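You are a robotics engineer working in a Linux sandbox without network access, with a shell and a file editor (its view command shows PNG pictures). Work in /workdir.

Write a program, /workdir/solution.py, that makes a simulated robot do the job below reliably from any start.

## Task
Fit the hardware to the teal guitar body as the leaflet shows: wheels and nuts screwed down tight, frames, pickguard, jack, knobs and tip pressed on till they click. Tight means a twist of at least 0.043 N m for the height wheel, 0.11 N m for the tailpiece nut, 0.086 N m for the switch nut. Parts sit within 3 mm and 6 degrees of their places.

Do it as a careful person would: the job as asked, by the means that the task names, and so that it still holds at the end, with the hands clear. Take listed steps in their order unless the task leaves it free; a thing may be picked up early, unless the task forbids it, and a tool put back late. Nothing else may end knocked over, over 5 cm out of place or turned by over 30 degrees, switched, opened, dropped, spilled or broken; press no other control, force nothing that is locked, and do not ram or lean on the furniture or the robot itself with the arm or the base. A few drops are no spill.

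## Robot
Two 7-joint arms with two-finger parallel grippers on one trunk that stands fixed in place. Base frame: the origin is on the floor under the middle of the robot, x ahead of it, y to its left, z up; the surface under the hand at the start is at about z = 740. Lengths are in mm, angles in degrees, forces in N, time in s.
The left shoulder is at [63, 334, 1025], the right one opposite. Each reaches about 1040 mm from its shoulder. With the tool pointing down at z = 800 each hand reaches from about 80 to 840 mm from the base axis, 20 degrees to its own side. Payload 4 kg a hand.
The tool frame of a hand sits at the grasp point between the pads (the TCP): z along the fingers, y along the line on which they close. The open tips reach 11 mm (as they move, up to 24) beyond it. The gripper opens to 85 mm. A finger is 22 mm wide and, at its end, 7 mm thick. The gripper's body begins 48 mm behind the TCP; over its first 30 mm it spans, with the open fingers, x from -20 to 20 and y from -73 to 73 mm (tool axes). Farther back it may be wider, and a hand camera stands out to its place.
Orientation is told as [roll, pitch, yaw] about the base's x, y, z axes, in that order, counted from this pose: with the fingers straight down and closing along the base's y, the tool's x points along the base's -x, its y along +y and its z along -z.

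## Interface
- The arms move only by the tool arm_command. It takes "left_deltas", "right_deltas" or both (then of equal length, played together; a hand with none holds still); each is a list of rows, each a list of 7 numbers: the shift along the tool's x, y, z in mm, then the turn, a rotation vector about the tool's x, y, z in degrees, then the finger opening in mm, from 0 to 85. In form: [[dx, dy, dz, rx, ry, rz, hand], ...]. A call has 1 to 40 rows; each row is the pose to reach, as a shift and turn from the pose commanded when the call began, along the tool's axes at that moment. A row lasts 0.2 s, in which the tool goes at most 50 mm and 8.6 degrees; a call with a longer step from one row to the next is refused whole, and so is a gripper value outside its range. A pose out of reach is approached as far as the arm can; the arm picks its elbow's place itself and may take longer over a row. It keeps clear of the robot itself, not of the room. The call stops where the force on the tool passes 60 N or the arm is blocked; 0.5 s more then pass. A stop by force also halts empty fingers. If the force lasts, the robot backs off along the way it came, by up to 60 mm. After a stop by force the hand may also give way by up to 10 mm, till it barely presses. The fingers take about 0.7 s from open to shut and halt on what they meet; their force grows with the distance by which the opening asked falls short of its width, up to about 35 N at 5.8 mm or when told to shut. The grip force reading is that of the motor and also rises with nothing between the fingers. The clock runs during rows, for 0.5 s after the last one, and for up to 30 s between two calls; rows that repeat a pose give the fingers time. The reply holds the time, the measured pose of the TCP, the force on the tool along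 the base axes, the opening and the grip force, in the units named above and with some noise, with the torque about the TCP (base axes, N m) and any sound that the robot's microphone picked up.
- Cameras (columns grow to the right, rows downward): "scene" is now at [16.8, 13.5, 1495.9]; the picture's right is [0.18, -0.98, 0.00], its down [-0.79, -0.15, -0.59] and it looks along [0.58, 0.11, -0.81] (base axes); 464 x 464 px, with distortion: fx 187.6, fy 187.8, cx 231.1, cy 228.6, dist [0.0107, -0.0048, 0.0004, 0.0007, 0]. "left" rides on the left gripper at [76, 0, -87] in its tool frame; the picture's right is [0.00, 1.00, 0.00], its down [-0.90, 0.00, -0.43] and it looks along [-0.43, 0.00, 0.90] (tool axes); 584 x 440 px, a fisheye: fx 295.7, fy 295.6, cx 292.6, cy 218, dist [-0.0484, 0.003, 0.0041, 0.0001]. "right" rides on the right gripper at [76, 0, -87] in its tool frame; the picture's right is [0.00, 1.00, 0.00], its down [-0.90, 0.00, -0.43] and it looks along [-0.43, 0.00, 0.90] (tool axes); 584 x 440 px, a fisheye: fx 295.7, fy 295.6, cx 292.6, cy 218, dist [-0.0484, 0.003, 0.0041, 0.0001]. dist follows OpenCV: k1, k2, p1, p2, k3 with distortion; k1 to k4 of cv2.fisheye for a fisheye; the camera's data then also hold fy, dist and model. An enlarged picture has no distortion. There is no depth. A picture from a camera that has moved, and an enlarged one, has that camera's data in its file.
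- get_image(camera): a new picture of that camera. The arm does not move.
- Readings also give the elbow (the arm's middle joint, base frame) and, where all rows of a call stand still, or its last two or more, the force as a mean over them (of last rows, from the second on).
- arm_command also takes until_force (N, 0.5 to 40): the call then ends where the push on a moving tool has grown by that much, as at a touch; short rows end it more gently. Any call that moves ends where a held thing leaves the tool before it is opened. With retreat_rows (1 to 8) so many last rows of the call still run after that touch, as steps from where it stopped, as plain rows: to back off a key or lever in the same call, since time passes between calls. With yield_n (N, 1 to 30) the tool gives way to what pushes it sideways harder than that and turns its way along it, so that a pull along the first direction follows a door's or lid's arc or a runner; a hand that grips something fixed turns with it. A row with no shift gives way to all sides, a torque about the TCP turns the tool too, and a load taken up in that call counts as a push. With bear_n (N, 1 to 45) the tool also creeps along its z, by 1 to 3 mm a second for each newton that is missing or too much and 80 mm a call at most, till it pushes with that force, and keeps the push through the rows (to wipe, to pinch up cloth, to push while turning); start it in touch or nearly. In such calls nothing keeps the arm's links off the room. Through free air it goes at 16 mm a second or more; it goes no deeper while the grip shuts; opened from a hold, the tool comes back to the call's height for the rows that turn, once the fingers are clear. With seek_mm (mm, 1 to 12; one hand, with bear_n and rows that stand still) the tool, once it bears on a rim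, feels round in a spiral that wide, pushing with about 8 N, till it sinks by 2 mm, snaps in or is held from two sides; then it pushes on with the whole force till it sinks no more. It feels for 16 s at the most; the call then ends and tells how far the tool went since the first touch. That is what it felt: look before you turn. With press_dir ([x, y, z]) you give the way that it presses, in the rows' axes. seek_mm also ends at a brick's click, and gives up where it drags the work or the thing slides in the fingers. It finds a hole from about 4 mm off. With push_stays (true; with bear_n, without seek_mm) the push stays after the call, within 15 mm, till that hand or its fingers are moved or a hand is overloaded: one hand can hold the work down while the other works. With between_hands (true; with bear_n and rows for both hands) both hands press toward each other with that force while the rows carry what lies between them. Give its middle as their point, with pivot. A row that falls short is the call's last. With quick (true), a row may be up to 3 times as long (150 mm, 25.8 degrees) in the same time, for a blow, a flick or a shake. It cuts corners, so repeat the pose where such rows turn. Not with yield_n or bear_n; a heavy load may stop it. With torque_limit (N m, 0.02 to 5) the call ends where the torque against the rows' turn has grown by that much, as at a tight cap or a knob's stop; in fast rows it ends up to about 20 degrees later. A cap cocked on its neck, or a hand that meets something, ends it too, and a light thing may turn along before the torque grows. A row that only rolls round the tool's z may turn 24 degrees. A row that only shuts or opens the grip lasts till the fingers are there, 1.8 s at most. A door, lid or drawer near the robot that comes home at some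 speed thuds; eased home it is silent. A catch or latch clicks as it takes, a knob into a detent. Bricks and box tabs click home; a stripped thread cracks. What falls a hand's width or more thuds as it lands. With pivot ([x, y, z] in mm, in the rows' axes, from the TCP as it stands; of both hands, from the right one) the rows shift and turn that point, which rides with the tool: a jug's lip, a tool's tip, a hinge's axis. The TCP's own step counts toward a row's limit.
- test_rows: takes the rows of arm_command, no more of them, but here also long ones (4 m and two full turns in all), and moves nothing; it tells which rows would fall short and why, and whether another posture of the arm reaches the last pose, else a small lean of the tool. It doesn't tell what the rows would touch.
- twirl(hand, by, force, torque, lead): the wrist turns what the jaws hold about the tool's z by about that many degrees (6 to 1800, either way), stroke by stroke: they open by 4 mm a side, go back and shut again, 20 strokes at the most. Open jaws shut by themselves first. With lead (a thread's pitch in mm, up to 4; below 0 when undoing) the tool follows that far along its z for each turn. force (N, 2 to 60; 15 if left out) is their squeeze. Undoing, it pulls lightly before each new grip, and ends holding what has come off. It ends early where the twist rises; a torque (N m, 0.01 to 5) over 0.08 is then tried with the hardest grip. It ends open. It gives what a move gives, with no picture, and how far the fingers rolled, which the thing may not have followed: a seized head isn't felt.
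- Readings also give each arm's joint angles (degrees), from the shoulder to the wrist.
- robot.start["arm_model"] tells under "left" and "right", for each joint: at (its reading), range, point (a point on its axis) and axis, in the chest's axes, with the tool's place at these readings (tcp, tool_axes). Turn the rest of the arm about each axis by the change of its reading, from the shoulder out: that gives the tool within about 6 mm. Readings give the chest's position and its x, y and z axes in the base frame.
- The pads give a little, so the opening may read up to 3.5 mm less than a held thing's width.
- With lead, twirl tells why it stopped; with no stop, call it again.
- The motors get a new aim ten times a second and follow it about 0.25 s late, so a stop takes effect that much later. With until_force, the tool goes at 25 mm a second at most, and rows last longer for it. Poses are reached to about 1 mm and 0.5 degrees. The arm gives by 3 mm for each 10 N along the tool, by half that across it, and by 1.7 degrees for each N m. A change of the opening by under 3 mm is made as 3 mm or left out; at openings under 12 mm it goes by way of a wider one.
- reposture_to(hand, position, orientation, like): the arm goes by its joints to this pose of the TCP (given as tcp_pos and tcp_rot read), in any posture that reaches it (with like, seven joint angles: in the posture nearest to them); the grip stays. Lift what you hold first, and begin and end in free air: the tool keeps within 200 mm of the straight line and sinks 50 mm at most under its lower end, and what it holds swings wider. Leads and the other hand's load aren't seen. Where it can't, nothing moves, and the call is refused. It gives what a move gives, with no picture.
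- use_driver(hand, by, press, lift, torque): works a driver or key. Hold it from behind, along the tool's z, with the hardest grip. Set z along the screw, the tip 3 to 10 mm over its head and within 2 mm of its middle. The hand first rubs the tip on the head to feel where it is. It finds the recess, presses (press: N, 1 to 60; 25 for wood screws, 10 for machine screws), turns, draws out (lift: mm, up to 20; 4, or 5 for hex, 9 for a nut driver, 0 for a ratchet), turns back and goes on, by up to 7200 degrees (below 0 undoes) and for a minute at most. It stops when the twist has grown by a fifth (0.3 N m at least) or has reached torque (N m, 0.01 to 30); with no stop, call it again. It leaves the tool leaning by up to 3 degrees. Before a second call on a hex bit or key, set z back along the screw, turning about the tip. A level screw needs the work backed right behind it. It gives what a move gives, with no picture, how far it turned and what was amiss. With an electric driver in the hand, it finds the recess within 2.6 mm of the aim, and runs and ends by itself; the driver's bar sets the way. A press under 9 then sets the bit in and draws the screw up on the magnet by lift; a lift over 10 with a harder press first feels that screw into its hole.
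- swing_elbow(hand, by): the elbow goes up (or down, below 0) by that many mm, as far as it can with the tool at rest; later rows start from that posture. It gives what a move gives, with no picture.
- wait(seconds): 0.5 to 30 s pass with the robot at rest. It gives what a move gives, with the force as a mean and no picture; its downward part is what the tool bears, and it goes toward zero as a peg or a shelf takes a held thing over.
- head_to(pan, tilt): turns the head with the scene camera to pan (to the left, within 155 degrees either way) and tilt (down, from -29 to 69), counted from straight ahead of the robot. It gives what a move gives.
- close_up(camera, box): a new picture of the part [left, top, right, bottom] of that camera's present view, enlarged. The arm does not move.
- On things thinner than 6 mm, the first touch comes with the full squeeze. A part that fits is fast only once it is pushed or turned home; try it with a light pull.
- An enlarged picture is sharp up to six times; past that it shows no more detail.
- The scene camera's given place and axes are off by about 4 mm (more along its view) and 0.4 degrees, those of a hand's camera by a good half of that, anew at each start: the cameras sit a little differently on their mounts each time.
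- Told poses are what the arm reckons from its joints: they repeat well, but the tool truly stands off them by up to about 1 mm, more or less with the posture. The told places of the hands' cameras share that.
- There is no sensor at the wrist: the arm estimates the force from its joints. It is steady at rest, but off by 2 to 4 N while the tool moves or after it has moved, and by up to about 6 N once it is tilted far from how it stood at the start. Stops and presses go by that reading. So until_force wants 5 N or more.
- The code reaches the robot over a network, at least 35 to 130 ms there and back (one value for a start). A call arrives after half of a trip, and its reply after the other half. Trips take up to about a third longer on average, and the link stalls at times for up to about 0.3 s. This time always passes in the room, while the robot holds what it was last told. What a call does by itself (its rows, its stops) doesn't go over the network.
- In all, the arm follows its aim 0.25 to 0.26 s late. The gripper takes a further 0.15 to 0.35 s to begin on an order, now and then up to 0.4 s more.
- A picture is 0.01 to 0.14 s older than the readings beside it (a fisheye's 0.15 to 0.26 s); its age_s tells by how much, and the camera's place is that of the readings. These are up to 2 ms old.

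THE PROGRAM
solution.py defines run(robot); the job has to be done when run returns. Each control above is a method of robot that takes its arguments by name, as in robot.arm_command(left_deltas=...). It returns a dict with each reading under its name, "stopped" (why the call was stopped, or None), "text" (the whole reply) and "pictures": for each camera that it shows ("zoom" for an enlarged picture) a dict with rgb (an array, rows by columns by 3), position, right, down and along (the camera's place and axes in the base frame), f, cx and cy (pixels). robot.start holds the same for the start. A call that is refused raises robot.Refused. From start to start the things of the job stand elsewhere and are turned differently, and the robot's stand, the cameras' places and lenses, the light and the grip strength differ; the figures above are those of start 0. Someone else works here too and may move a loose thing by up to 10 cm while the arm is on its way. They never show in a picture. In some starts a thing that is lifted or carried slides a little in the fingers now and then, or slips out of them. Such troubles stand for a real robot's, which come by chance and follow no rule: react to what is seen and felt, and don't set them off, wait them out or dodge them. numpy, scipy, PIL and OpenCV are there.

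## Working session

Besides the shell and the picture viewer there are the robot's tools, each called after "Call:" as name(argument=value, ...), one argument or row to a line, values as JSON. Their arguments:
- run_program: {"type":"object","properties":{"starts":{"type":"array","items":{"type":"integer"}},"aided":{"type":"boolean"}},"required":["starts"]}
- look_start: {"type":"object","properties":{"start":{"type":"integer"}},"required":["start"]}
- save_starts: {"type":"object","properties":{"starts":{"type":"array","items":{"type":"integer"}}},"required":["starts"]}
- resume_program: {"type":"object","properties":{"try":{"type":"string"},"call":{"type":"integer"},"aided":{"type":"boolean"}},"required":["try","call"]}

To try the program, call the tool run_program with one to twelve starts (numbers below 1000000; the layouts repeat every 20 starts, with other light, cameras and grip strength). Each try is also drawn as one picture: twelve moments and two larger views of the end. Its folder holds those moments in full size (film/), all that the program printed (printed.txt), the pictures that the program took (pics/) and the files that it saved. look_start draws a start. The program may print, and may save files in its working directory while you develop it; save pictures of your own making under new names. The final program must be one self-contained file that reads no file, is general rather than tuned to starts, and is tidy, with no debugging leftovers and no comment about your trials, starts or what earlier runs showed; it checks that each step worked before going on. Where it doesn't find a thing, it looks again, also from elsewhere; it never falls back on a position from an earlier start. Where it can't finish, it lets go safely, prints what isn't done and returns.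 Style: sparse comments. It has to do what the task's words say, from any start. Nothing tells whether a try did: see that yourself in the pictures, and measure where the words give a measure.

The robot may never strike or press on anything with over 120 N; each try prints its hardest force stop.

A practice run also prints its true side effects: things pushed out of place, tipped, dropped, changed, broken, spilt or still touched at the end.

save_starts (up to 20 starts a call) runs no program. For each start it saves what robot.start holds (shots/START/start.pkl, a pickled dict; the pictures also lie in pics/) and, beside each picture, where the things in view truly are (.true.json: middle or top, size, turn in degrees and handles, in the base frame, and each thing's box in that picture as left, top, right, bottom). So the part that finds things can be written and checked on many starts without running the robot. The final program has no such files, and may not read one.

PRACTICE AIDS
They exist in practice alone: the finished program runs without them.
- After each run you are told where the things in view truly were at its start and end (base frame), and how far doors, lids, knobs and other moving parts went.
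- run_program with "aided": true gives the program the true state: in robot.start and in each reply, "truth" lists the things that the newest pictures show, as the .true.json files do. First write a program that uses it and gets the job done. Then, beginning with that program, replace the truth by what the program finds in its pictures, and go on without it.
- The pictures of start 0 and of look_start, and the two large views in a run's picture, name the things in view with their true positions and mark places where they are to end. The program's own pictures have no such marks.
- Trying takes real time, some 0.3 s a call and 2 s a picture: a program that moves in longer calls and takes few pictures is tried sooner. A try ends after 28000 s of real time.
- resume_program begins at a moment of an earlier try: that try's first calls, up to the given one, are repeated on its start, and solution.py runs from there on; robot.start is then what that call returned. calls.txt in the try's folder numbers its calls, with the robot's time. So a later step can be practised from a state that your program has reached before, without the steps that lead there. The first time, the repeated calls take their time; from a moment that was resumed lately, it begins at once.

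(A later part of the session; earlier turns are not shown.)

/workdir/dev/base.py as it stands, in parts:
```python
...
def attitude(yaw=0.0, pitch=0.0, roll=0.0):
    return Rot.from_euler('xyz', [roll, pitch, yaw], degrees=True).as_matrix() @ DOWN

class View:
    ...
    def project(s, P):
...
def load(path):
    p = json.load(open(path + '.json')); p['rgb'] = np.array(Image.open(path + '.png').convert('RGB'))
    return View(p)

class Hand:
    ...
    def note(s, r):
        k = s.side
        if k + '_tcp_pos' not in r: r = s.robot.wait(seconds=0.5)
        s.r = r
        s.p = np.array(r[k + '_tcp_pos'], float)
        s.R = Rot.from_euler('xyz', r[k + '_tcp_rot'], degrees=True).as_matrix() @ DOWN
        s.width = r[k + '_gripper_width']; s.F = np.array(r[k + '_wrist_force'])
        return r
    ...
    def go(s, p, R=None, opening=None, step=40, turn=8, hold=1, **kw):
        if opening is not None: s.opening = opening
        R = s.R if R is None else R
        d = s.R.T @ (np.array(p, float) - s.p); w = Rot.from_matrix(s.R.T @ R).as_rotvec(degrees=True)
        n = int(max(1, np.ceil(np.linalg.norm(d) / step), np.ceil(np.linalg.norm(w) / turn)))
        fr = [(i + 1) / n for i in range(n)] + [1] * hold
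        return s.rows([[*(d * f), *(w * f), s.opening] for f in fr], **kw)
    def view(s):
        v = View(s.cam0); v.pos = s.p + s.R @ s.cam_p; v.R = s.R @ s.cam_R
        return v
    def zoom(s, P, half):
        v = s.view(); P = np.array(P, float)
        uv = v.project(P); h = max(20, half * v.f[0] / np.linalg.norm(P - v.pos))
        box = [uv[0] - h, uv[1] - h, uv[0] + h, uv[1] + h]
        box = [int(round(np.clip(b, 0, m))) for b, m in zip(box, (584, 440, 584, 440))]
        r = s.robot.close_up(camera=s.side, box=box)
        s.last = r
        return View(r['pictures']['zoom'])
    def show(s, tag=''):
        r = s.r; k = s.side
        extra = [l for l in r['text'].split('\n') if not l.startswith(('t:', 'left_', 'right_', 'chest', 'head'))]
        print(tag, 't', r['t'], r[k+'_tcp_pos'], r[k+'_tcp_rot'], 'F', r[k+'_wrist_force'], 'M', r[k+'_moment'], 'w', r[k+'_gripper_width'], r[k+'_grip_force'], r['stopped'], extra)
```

Call:
run_program(
  starts=[0],
  aided=true,
)

```text
start 0: the program ran to its end; ended at 148 s after 134 calls; force stops 0; side effects: none; picture: runs/007_start0/film.png
truly, at the start (base frame, mm): cream pickup middle [462.0, -229.0, 753.0], turned -96.0 degrees; black pickup middle [444.0, -316.0, 753.0], turned -84.0 degrees; guitar bridge middle [613.0, 358.0, 747.0], turned -91.0 degrees; tailpiece middle [621.0, 493.0, 748.0], turned 108.0 degrees; control plate middle [723.0, 450.0, 753.0], turned -79.0 degrees; switch ring middle [721.0, -400.0, 753.0], turned -97.0 degrees; pickup frame middle [642.0, -227.0, 744.0], turned -104.0 degrees; pickup frame middle [647.0, -310.0, 744.0], turned -99.0 degrees; height wheel middle [505.0, 376.0, 744.0], turned 58.0 degrees; tailpiece nut middle [435.0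, 623.0, 747.0], turned -80.0 degrees; height wheel middle [765.0, 323.0, 744.0], turned 90.0 degrees; tailpiece nut middle [576.0, 557.0, 747.0], turned -78.0 degrees; gold dome knob middle [441.0, 389.0, 749.0], turned 102.0 degrees; gold dome knob middle [491.0, 487.0, 749.0], turned 94.0 degrees; gold dome knob middle [527.0, 561.0, 749.0], turned 73.0 degrees; gold dome knob middle [541.0, 327.0, 749.0], turned 147.0 degrees
truly, at the end (base frame, mm): cream pickup middle [462.0, -229.0, 753.0], turned -96.0 degrees; black pickup middle [444.0, -316.0, 753.0], turned -84.0 degrees; guitar bridge middle [613.0, 358.0, 747.0], turned -91.0 degrees; tailpiece middle [621.0, 493.0, 748.0], turned 108.0 degrees; control plate middle [723.0, 450.0, 753.0], turned -79.0 degrees; switch ring middle [721.0, -400.0, 753.0], turned -97.0 degrees; pickup frame middle [642.0, -227.0, 744.0], turned -104.0 degrees; pickup frame middle [647.0, -310.0, 744.0], turned -99.0 degrees; tailpiece nut middle [435.0, 623.0, 747.0], turned -80.0 degrees; tailpiece nut middle [576.0, 557.0, 747.0], turned -78.0 degrees; gold dome knob middle [438.0, 428.0, 749.0], turned 92.0 degrees; gold dome knob middle [527.0, 561.0, 749.0], turned 73.0 degrees; switch nut middle [496.0, -379.0, 744.0], turned -54.0 degrees; switch tip middle [741.0, -310.0, 749.0], turned 18.0 degrees; output jack middle [637.0, -408.0, 751.0], turned 119.0 degrees; pickguard middle [827.0, -215.0, 753.0], turned -121.0 degrees
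truly, parts that move: blue card box right back ear turns from 90 (shut) to 0 (open) degrees: 0 at the start, 0 to 0 on the way, 0 at the end
```

```bash
cd /workdir/runs/007_start0 && cut -c1-330 printed.txt | grep -v "joints allow a turn about the tool's z of: \[[-0-9., ]*\]\"\]$" | cut -c1-400; grep reach printed.txt | cut -c1-330; python3 -c "
import pickle,numpy as np
from PIL import Image, ImageDraw
o=pickle.load(open('out.pkl','rb'))
for k,t in o['truth'].items(): print(k)
def sheet(names,fn):
    rows=[np.hstack([np.array(Image.fromarray(o[n+s]['rgb'][::-1,::-1]).resize((500,500))) if n+s in o else np.zeros((500,500,3),np.uint8) for n in names]) for s in ('_top','_side')]
    return np.vstack(rows)
Image.fromarray(np.vstack([sheet(['bridge','tail','plate'],''),sheet(['wheel','nut','knob'],'')])).save('/workdir/pics/a.png')
Image.fromarray(np.vstack([sheet(['cream','black','frame','guard'],''),sheet(['ring','jack','snut','tip'],'')])).save('/workdir/pics/b.png')
Image.fromarray(np.vstack([sheet(['hole','tstud','bpost','pot'],''),sheet(['cav','sw','gstud','x'],'')])).save('/workdir/pics/c.png')
"
```

```text
ring t 99.9 [745.4, -489.9, 828.6] [0.0, -0.2, -0.6] F [-1.0, -0.2, 0.1] M [-0.05, -0.18, -0.06] w 85.3 0.0 None ['right hand out of reach, approached as far as the arm can: row 1 (row 1: joint 7 at its end (1 is at the shoulder); short by 18.0 mm and 0.0 degrees)', "right joints allow a turn about the tool's z of: [350.0, 0.0]"
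[{'name': 'tailpiece', 'centre': [621.0, 493.0, 748.0], 'size': [20.0, 104.0, 16.0], 'yaw': 108.0, 'tilt': 0, 'foot_top_z': [740.0, 756.0]}, {'name': 'control plate', 'centre': [723.0, 450.0, 753.0], 'size': [166.0, 32.0, 2.0], 'yaw': -79.0, 'tilt': 0, 'foot_top_z': [752.0, 754.0]}, {'name': 'switch ring', 'centre': [721.0, -400
[{'name': 'cream pickup', 'centre': [462.0, -229.0, 753.0], 'size': [36.0, 68.0, 26.0], 'yaw': -96.0, 'tilt': 0, 'foot_top_z': [740.0, 765.0]}, {'name': 'black pickup', 'centre': [444.0, -316.0, 753.0], 'size': [36.0, 68.0, 26.0], 'yaw': -84.0, 'tilt': 0, 'foot_top_z': [740.0, 765.0]}, {'name': 'guitar bridge', 'centre': [613.0,
                                                                                                                                                                                                                                                                                                                                          
ring t 99.9 [745.4, -489.9, 828.6] [0.0, -0.2, -0.6] F [-1.0, -0.2, 0.1] M [-0.05, -0.18, -0.06] w 85.3 0.0 None ['right hand out of reach, approached as far as the arm can: row 1 (row 1: joint 7 at its end (1 is at the shoulder); short by 18.0 mm and 0.0 degrees)', "right joints allow a turn about the tool's z of: [350.0, 0.0]"
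sw t 137.3 [728.7, -69.8, 874.7] [0.0, 0.0, 0.2] F [-1.6, 1.6, -0.9] M [-0.23, -0.28, 0.12] w 85.3 0.0 None ['right hand out of reach, approached as far as the arm can: row 4 (row 4: joint 4 at its end (1 is at the shoulder); short by 23.0 mm and 0.0 degrees)', "right joints allow a turn about the tool's z of: [330.0, -20.0]"]
('cream pickup', (462.0, -229.0, 753.0))
('black pickup', (444.0, -316.0, 753.0))
('guitar bridge', (613.0, 358.0, 747.0))
('tailpiece', (621.0, 493.0, 748.0))
('control plate', (723.0, 450.0, 753.0))
('switch ring', (721.0, -400.0, 753.0))
('pickup frame', (642.0, -227.0, 744.0))
('pickup frame', (647.0, -310.0, 744.0))
('height wheel', (505.0, 376.0, 744.0))
('tailpiece nut', (435.0, 623.0, 747.0))
('height wheel', (765.0, 323.0, 744.0))
('tailpiece nut', (576.0, 557.0, 747.0))
('gold dome knob', (441.0, 389.0, 749.0))
('gold dome knob', (491.0, 487.0, 749.0))
('gold dome knob', (527.0, 561.0, 749.0))
('gold dome knob', (541.0, 327.0, 749.0))
('gold dome knob', (438.0, 428.0, 749.0))
('switch nut', (496.0, -379.0, 744.0))
('output jack', (637.0, -408.0, 751.0))
('switch tip', (741.0, -310.0, 749.0))
('pickguard', (827.0, -215.0, 753.0))
('teal guitar body', (596.0, 61.0, 777.0))
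('guitar leaflet', (956.0, 150.0, 873.0))
('short rib rest', (829.0, -214.0, 746.0))
('wooden peg', (721.0, -400.0, 748.0))
```

View /workdir/pics/a.png

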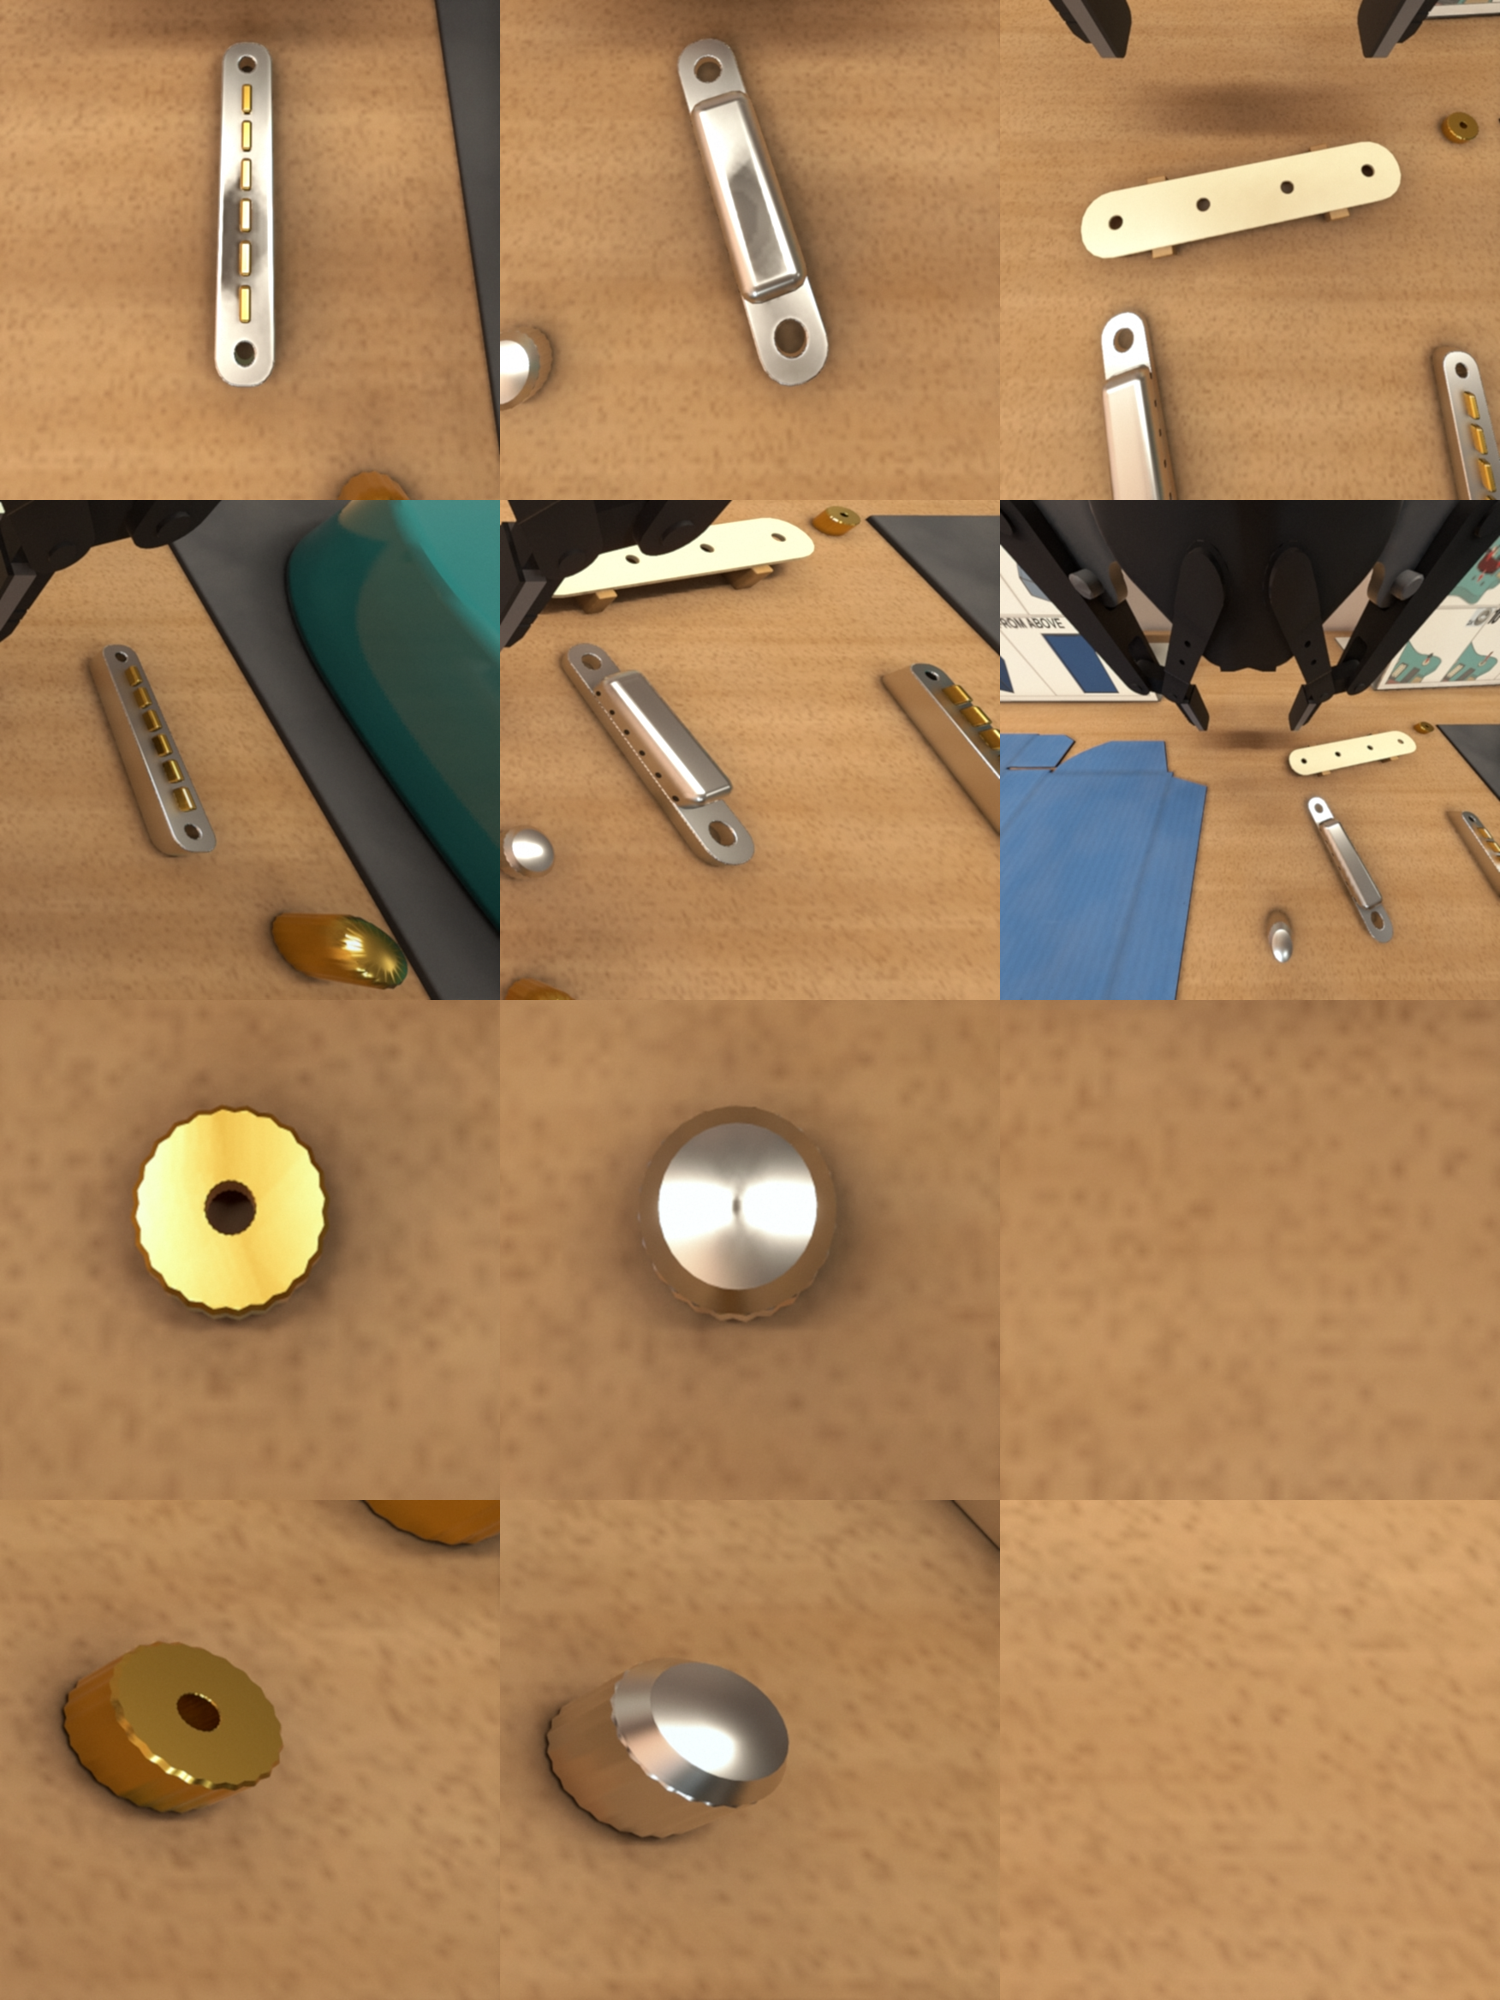

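View /workdir/pics/b.png

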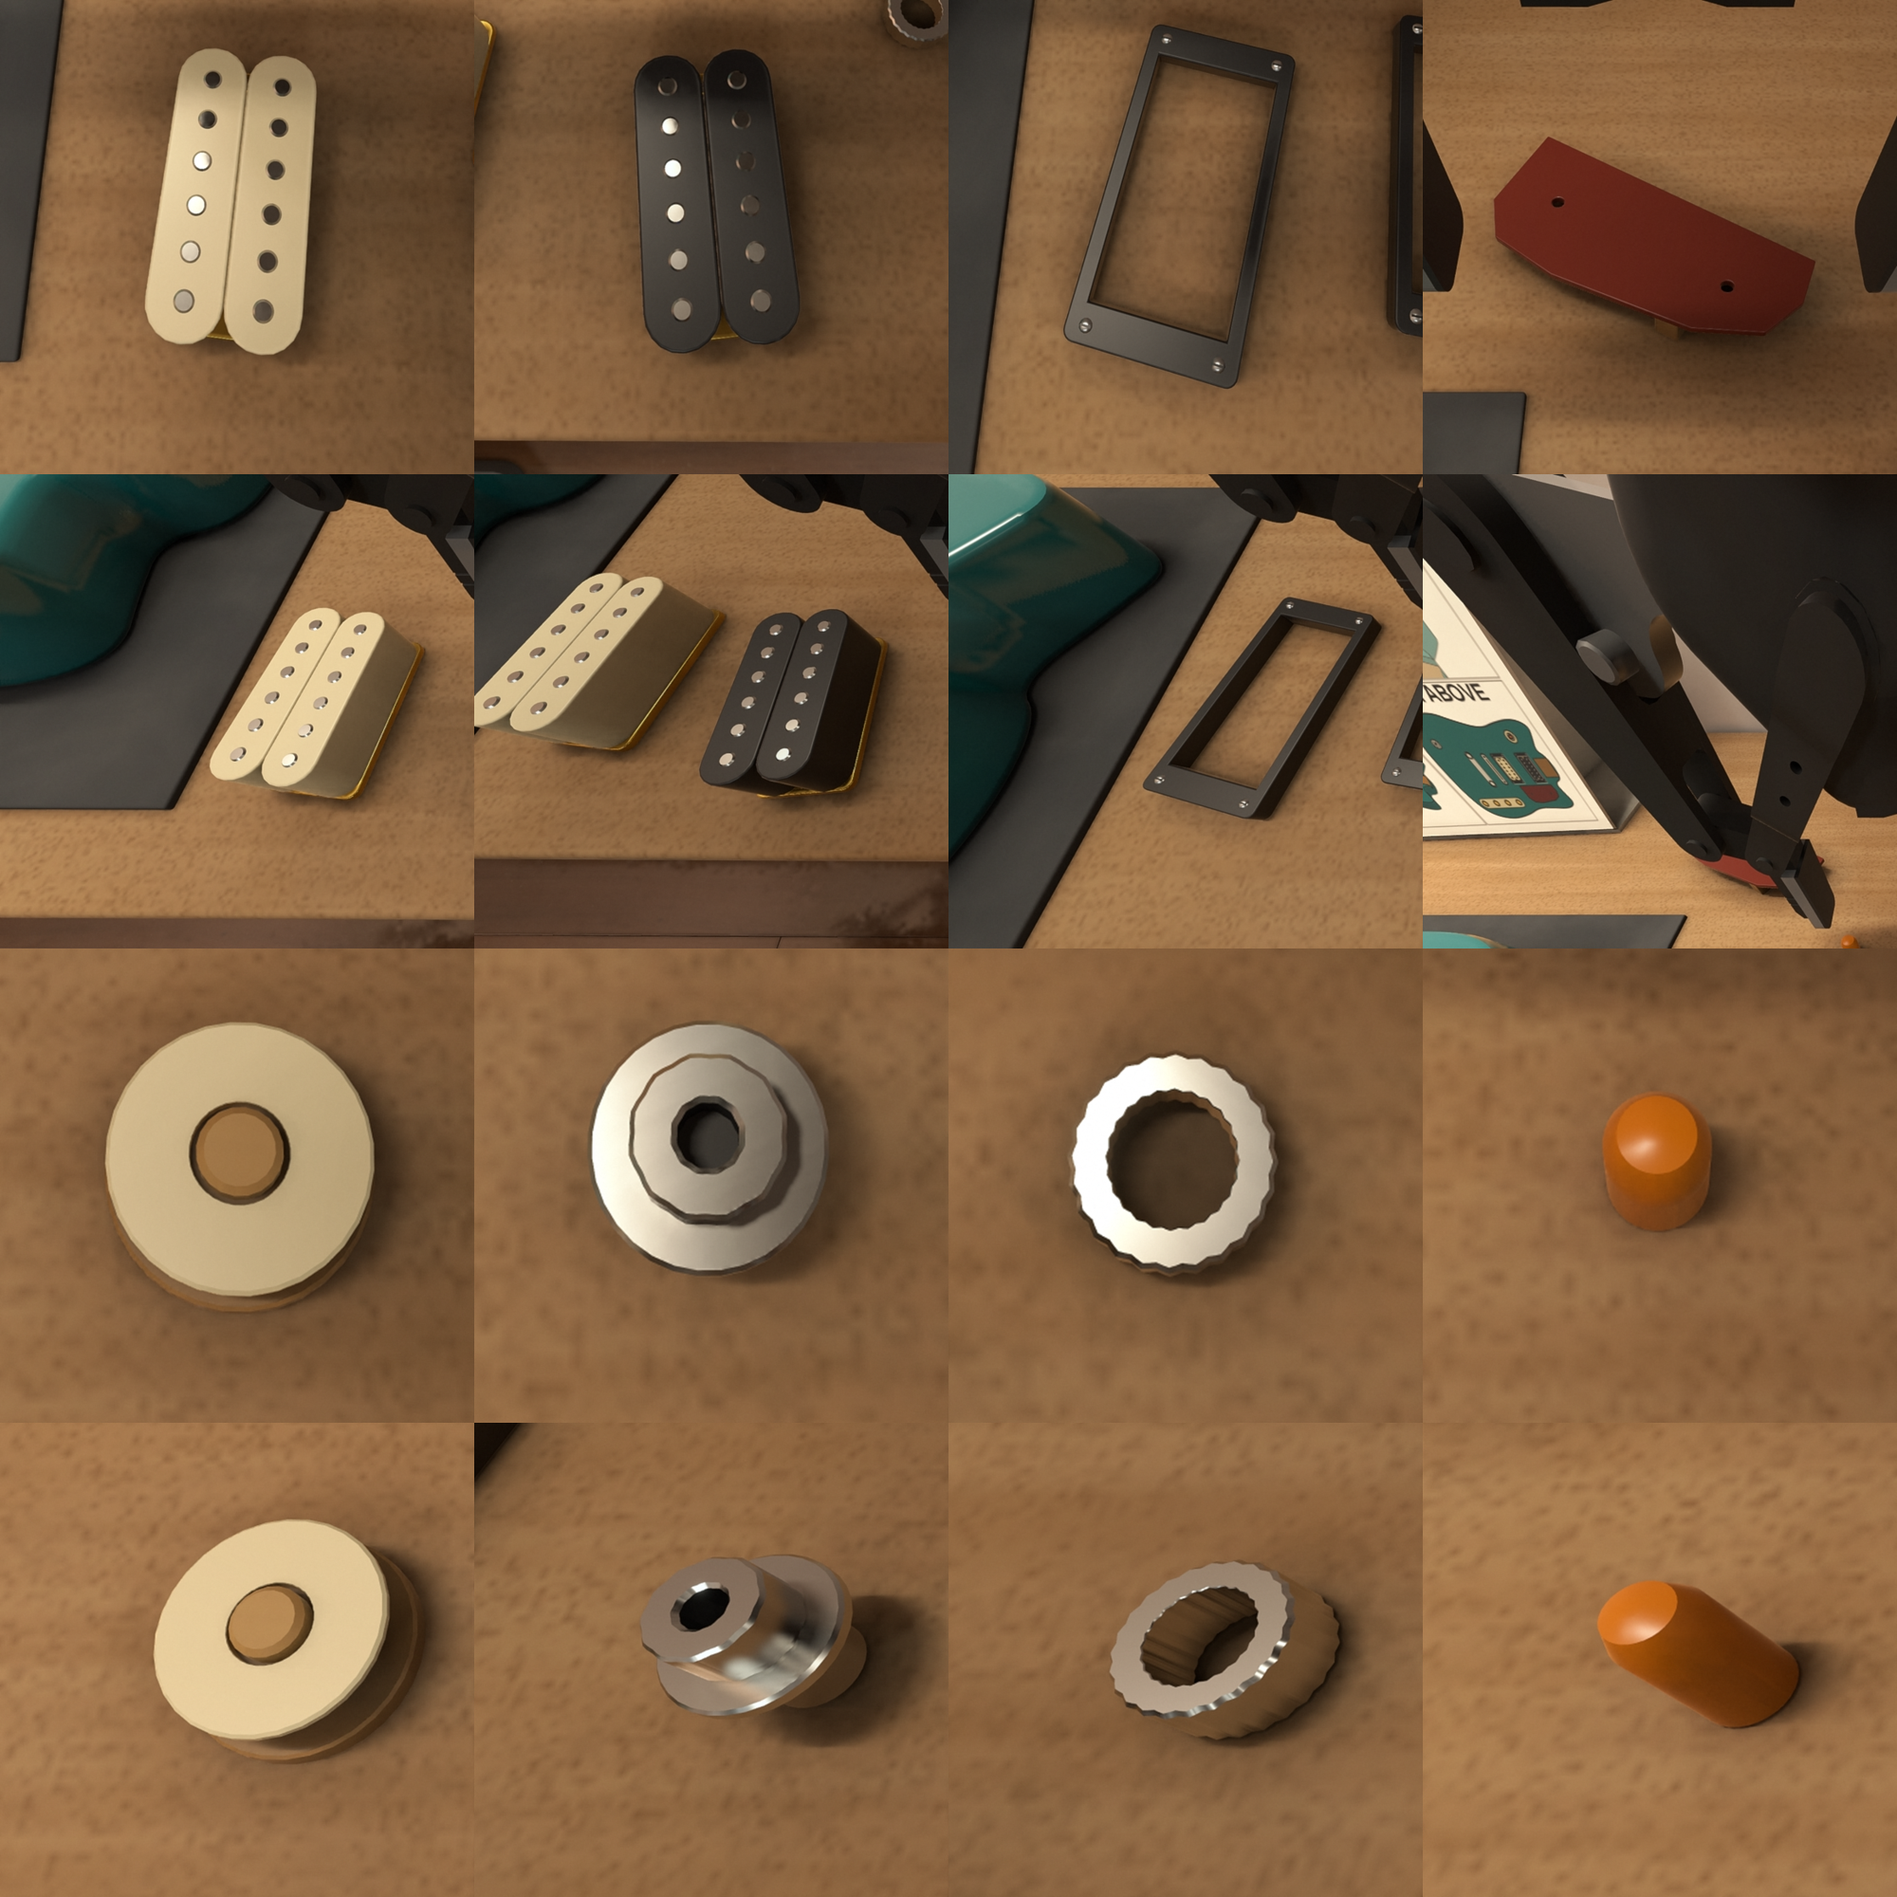

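View /workdir/pics/c.png

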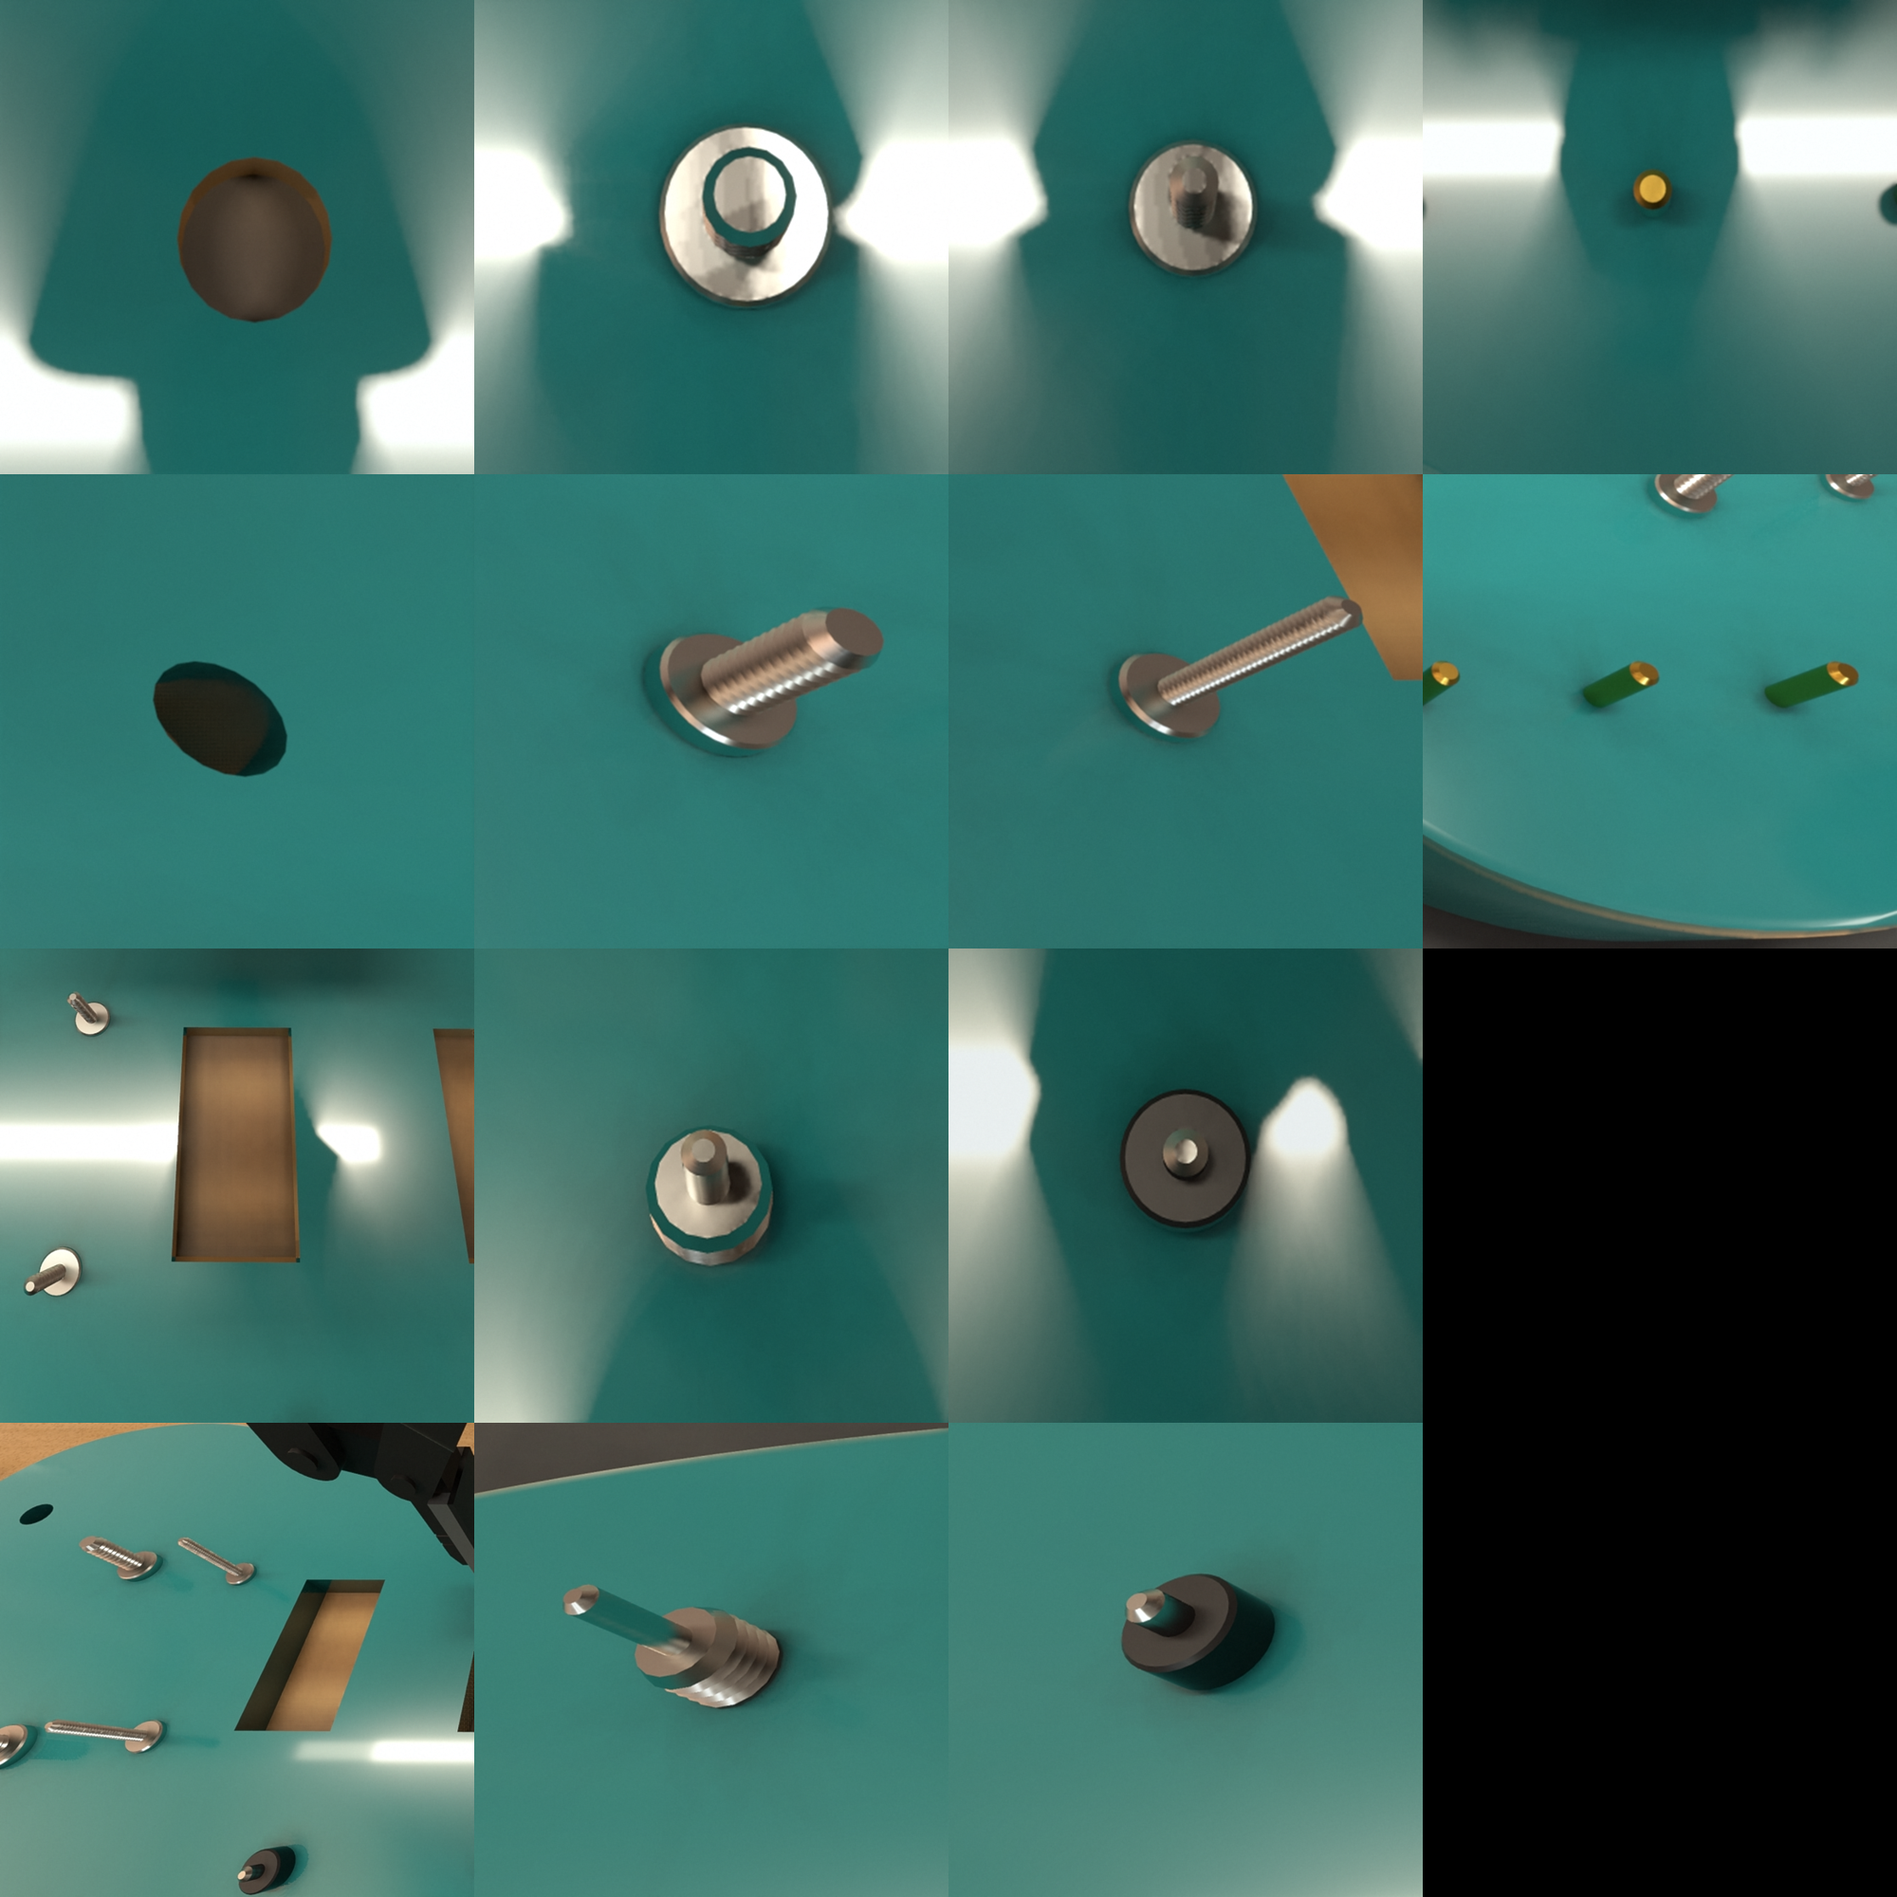

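```bash
cd /workdir/runs/007_start0 && python3 -c "
import pickle
o=pickle.load(open('out.pkl','rb'))
for k,t in list(o['truth'].items())[17:]: print(t)"
```

```text
{'name': 'switch nut', 'centre': [496.0, -379.0, 744.0], 'size': [19.0, 19.0, 8.0], 'yaw': -54.0, 'tilt': 0, 'foot_top_z': [740.0, 748.0]}
{'name': 'output jack', 'centre': [637.0, -408.0, 751.0], 'size': [25.0, 25.0, 22.0], 'yaw': 119.0, 'tilt': 0, 'foot_top_z': [740.0, 762.0]}
{'name': 'switch tip', 'centre': [741.0, -310.0, 749.0], 'size': [11.0, 11.0, 18.0], 'yaw': 18.0, 'tilt': 0, 'foot_top_z': [740.0, 758.0]}
{'name': 'pickguard', 'centre': [827.0, -215.0, 753.0], 'size': [126.0, 56.0, 3.0], 'yaw': -121.0, 'tilt': 0, 'foot_top_z': [752.0, 755.0]}
{'name': 'teal guitar body', 'centre': [596.0, 61.0, 777.0], 'size': [416.0, 308.0, 69.0], 'yaw': -90.0, 'tilt': 0, 'foot_top_z': [743.0, 812.0]}
{'name': 'guitar leaflet', 'centre': [956.0, 150.0, 873.0], 'size': [420.0, 193.0, 265.0], 'yaw': -87.0, 'tilt': 0, 'foot_top_z': [740.0, 1005.0]}
{'name': 'short rib rest', 'centre': [829.0, -214.0, 746.0], 'size': [60.0, 44.0, 12.0], 'yaw': -121.0, 'tilt': 0, 'foot_top_z': [740.0, 752.0]}
{'name': 'wooden peg', 'centre': [721.0, -400.0, 748.0], 'size': [36.0, 36.0, 16.0], 'yaw': 83.0, 'tilt': 0, 'foot_top_z': [740.0, 756.0]}
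```

```bash
cd /workdir
cd dev && cat > e3.py <<'E'
def sweep(H,p,yaw,pitch=0,roll=0):
    y0=H.yaw; n=int(max(1,np.ceil(abs(yaw-y0)/100)))
    p0=H.p.copy()
    for i in range(1,n+1):
        H.go(p0+(np.array(p)-p0)*i/n, Rot.from_euler('xy',[roll*i/n,pitch*i/n],degrees=True).as_matrix()@attitude(y0+(yaw-y0)*i/n),hold=2)
    H.yaw=yaw; H.show()
def run(robot):
    L, Rr = Hand(robot,'left'), Hand(robot,'right'); L.yaw=Rr.yaw=0
    out=[]
    def shot(H,name,P,half):
        try:
            v=H.zoom(P,half); out.append(dict(name=name,side=H.side,pic=H.last['pictures']['zoom'],p=H.p,R=H.R,w=H.width,q=H.r[H.side+'_joint angles']))
        except robot.Refused as e: print(name,e)
    Rr.go([450,-300,950],attitude(-30)); Rr.yaw=-30
    for H,C in ((L,np.array([555,420,740.])),(Rr,np.array([555,-290,740.]))):
        for yaw in (-40,-100,-160,-220,-280):
            sweep(H,C+[0,0,70],yaw); shot(H,'wood',C,70)
        for yaw,pi,ro,d in ((-220,0,0,[40,30,130]),(-180,-20,0,[0,0,80]),(-180,0,20,[0,0,80]),(-150,0,-20,[0,0,80]),(-90,15,0,[-20,0,80]),(-90,0,0,[-40,-30,70])):
            sweep(H,C+d,yaw,pi,ro); shot(H,'wood',C,70)
        sweep(H,C+[0,0,70],-90)
        for w in (85,70,55,40,28,18,10,0):
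            H.go(C+[0,0,40],attitude(-90),opening=w,hold=5)
            for sg in (-1,1): shot(H,'finger',H.p+H.R@[5,sg*(w/2+3),2],26)
            H.go(C+[0,0,5],attitude(-90),step=1,hold=0,until_force=6); H.show('touch%d'%w)
            H.note(robot.wait(seconds=0.5)); H.show('   ')
            H.go(C+[0,0,40],attitude(-90))
        H.go(C+[0,0,160],attitude(-90),opening=85)
        B={'hole':([677,213,785],16),'t1':([559,137,795],22),'t2':([641,137,795],22),'b1':([563,85,797],24),'b2':([637,85,797],24),'p1':([496,225,792],16),'p2':([496,181,792],16),'p3':([496,137,792],16),'p4':([496,93,792],16),'c1':([600,32,785],46),'c2':([600,-55,785],46),'neck':([600,-112,785],42),'sw':([691,-65,797],24),'g1':([521,17,790],16),'g2':([521,-60,790],16)}
        poses=[([600,180,870],-60),([560,150,870],-150),([600,120,870],-270),([600,40,900],-200)] if H is L else [([600,-20,870],-30),([580,-40,870],-130),([620,-30,870],-240),([560,80,900],-150)]
        for p,yaw in poses:
            sweep(H,p,yaw)
            for n,(P,h) in B.items():
                uv=H.view().project(np.array(P,float))
                if 70<uv[0]<514 and 30<uv[1]<265: shot(H,n,P,h)
        sweep(H,[520,120 if H is L else 0,1030],-180); shot(H,'body',[600,150 if H is L else -30,785],200)
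        sweep(H,[450,500 if H is L else -350,950],-90)
    pickle.dump(out,open('out.pkl','wb'))
    print(' '*4000)
E
cat base.py e3.py > ../solution.py
```

```text
(no output)
```

Call:
run_program(
  starts=[0],
  aided=true,
)

```text
start 0: the program ran to its end; ended at 262 s after 222 calls; force stops 0; side effects: none; picture: runs/008_start0/film.png
truly, at the start (base frame, mm): cream pickup middle [462.0, -229.0, 753.0], turned -96.0 degrees; black pickup middle [444.0, -316.0, 753.0], turned -84.0 degrees; guitar bridge middle [613.0, 358.0, 747.0], turned -91.0 degrees; tailpiece middle [621.0, 493.0, 748.0], turned 108.0 degrees; control plate middle [723.0, 450.0, 753.0], turned -79.0 degrees; switch ring middle [721.0, -400.0, 753.0], turned -97.0 degrees; pickup frame middle [642.0, -227.0, 744.0], turned -104.0 degrees; pickup frame middle [647.0, -310.0, 744.0], turned -99.0 degrees; height wheel middle [505.0, 376.0, 744.0], turned 58.0 degrees; tailpiece nut middle [435.0, 623.0, 747.0], turned -80.0 degrees; height wheel middle [765.0, 323.0, 744.0], turned 90.0 degrees; tailpiece nut middle [576.0, 557.0, 747.0], turned -78.0 degrees; gold dome knob middle [441.0, 389.0, 749.0], turned 102.0 degrees; gold dome knob middle [491.0, 487.0, 749.0], turned 94.0 degrees; gold dome knob middle [527.0, 561.0, 749.0], turned 73.0 degrees; gold dome knob middle [541.0, 327.0, 749.0], turned 147.0 degrees
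truly, at the end (base frame, mm): cream pickup middle [462.0, -229.0, 753.0], turned -96.0 degrees; black pickup middle [444.0, -316.0, 753.0], turned -84.0 degrees; guitar bridge middle [613.0, 358.0, 747.0], turned -91.0 degrees; tailpiece middle [621.0, 493.0, 748.0], turned 108.0 degrees; control plate middle [723.0, 450.0, 753.0], turned -79.0 degrees; switch ring middle [721.0, -400.0, 753.0], turned -97.0 degrees; pickup frame middle [642.0, -227.0, 744.0], turned -104.0 degrees; pickup frame middle [647.0, -310.0, 744.0], turned -99.0 degrees; height wheel middle [505.0, 376.0, 744.0], turned 58.0 degrees; tailpiece nut middle [435.0, 623.0, 747.0], turned -80.0 degrees; height wheel middle [765.0, 323.0, 744.0], turned 90.0 degrees; tailpiece nut middle [576.0, 557.0, 747.0], turned -78.0 degrees; gold dome knob middle [441.0, 389.0, 749.0], turned 102.0 degrees; gold dome knob middle [491.0, 487.0, 749.0], turned 94.0 degrees; gold dome knob middle [527.0, 561.0, 749.0], turned 73.0 degrees; gold dome knob middle [541.0, 327.0, 749.0], turned 147.0 degrees
```

```bash
cd /workdir/runs/008_start0 && sed 's/"[a-z]* joints allow a turn about the tool.s z of://' printed.txt | cut -c1-200 | sed -n '1,4p;13,28p'; grep -c reach printed.txt
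```

```text
 t 4.8 [554.9, 420.5, 810.0] [0.0, -0.2, -40.1] F [0.3, 1.3, -0.5] M [-0.46, 0.14, 0.18] w 85.3 0.1 None [ [350.0, -90.0]"]
 t 7.5 [555.5, 419.6, 810.1] [-0.1, 0.1, -100.0] F [1.3, 0.4, 0.2] M [-0.21, 0.13, 0.06] w 85.3 0.0 None [ [290.0, -150.0]"]
 t 10.2 [555.1, 419.8, 809.9] [-0.2, -0.2, -159.6] F [1.6, 1.9, -0.2] M [-0.34, 0.21, -0.05] w 85.3 0.1 None [ [230.0, -210.0]"]
 t 12.9 [554.9, 420.3, 810.0] [-0.3, 0.3, 139.6] F [1.1, 0.7, 0.3] M [-0.29, 0.07, 0.15] w 85.3 0.0 None [ [170.0, -270.0]"]
touch85 t 40.7 [555.6, 419.5, 750.6] [0.0, 0.1, -90.2] F [0.8, 1.3, 2.5] M [-0.45, 0.17, 0.07] w 85.3 0.1 stopped in row 34 (left hand): the force on the tool changed by as much as was asked; the comm
    t 41.8 [555.7, 419.5, 750.6] [0.0, 0.1, -90.2] F [0.6, 1.5, 2.2] M [-0.46, 0.15, 0.08] w 85.3 0.1 None []
touch70 t 51.0 [555.3, 420.2, 755.8] [0.0, 0.1, -90.2] F [0.2, 1.1, 3.3] M [-0.42, 0.09, 0.11] w 70.3 0.6 stopped in row 28 (left hand): the force on the tool changed by as much as was asked; the comm
    t 52.1 [555.3, 420.2, 755.8] [0.0, 0.1, -90.2] F [-0.2, 1.1, 2.9] M [-0.41, 0.07, 0.11] w 70.3 0.3 None []
touch55 t 60.6 [554.5, 419.5, 759.7] [0.0, 0.0, -90.0] F [0.7, 1.2, -0.2] M [-0.28, 0.03, -0.2] w 55.2 0.1 stopped in row 24 (left hand): the force on the tool changed by as much as was asked; the com
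    t 61.7 [554.6, 419.5, 759.7] [0.0, 0.0, -90.0] F [0.5, 1.3, -0.5] M [-0.29, 0.04, -0.2] w 55.2 0.9 None []
touch40 t 69.9 [555.1, 420.8, 762.3] [-0.4, -0.1, -90.0] F [0.7, 2.3, 1.4] M [-0.37, 0.22, 0.18] w 40.3 0.1 stopped in row 23 (left hand): the force on the tool changed by as much as was asked; the co
    t 71.0 [555.2, 420.8, 762.3] [-0.4, -0.1, -90.0] F [0.8, 2.4, 1.2] M [-0.39, 0.23, 0.18] w 40.3 0.0 None []
touch28 t 79.1 [555.0, 419.7, 763.4] [0.0, 0.0, -90.0] F [0.4, 0.1, 0.7] M [-0.29, 0.16, 0.13] w 28.3 0.3 stopped in row 22 (left hand): the force on the tool changed by as much as was asked; the comm
    t 80.2 [555.3, 419.6, 763.4] [0.1, 0.0, -90.0] F [0.6, 0.1, 0.0] M [-0.3, 0.15, 0.14] w 28.3 0.3 None []
touch18 t 88.1 [555.0, 419.7, 763.8] [0.1, 0.0, -90.0] F [0.0, 0.3, 0.2] M [-0.17, 0.0, -0.1] w 18.5 0.0 stopped in row 21 (left hand): the force on the tool changed by as much as was asked; the comma
    t 89.2 [555.0, 419.6, 763.8] [0.1, 0.0, -90.0] F [0.0, 0.2, -0.4] M [-0.17, 0.0, -0.09] w 18.5 0.1 None []
touch10 t 97.0 [555.4, 419.8, 764.1] [-0.2, 0.2, -89.9] F [0.2, 1.3, 0.5] M [-0.39, -0.03, 0.19] w 10.5 0.1 stopped in row 21 (left hand): the force on the tool changed by as much as was asked; the co
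    t 98.1 [555.5, 419.9, 764.1] [-0.2, 0.2, -89.9] F [0.1, 1.2, 0.2] M [-0.38, -0.04, 0.19] w 10.5 0.1 None []
touch0 t 106.0 [555.5, 419.3, 763.5] [-0.2, -0.2, -90.0] F [1.3, 1.3, -0.7] M [-0.32, 0.1, 0.04] w 0.0 25.4 stopped in row 21 (left hand): the force on the tool changed by as much as was asked; the co
    t 107.1 [555.6, 419.4, 763.5] [-0.1, -0.2, -89.9] F [1.2, 1.3, -1.2] M [-0.3, 0.09, 0.05] w 0.0 25.2 None []
0
```

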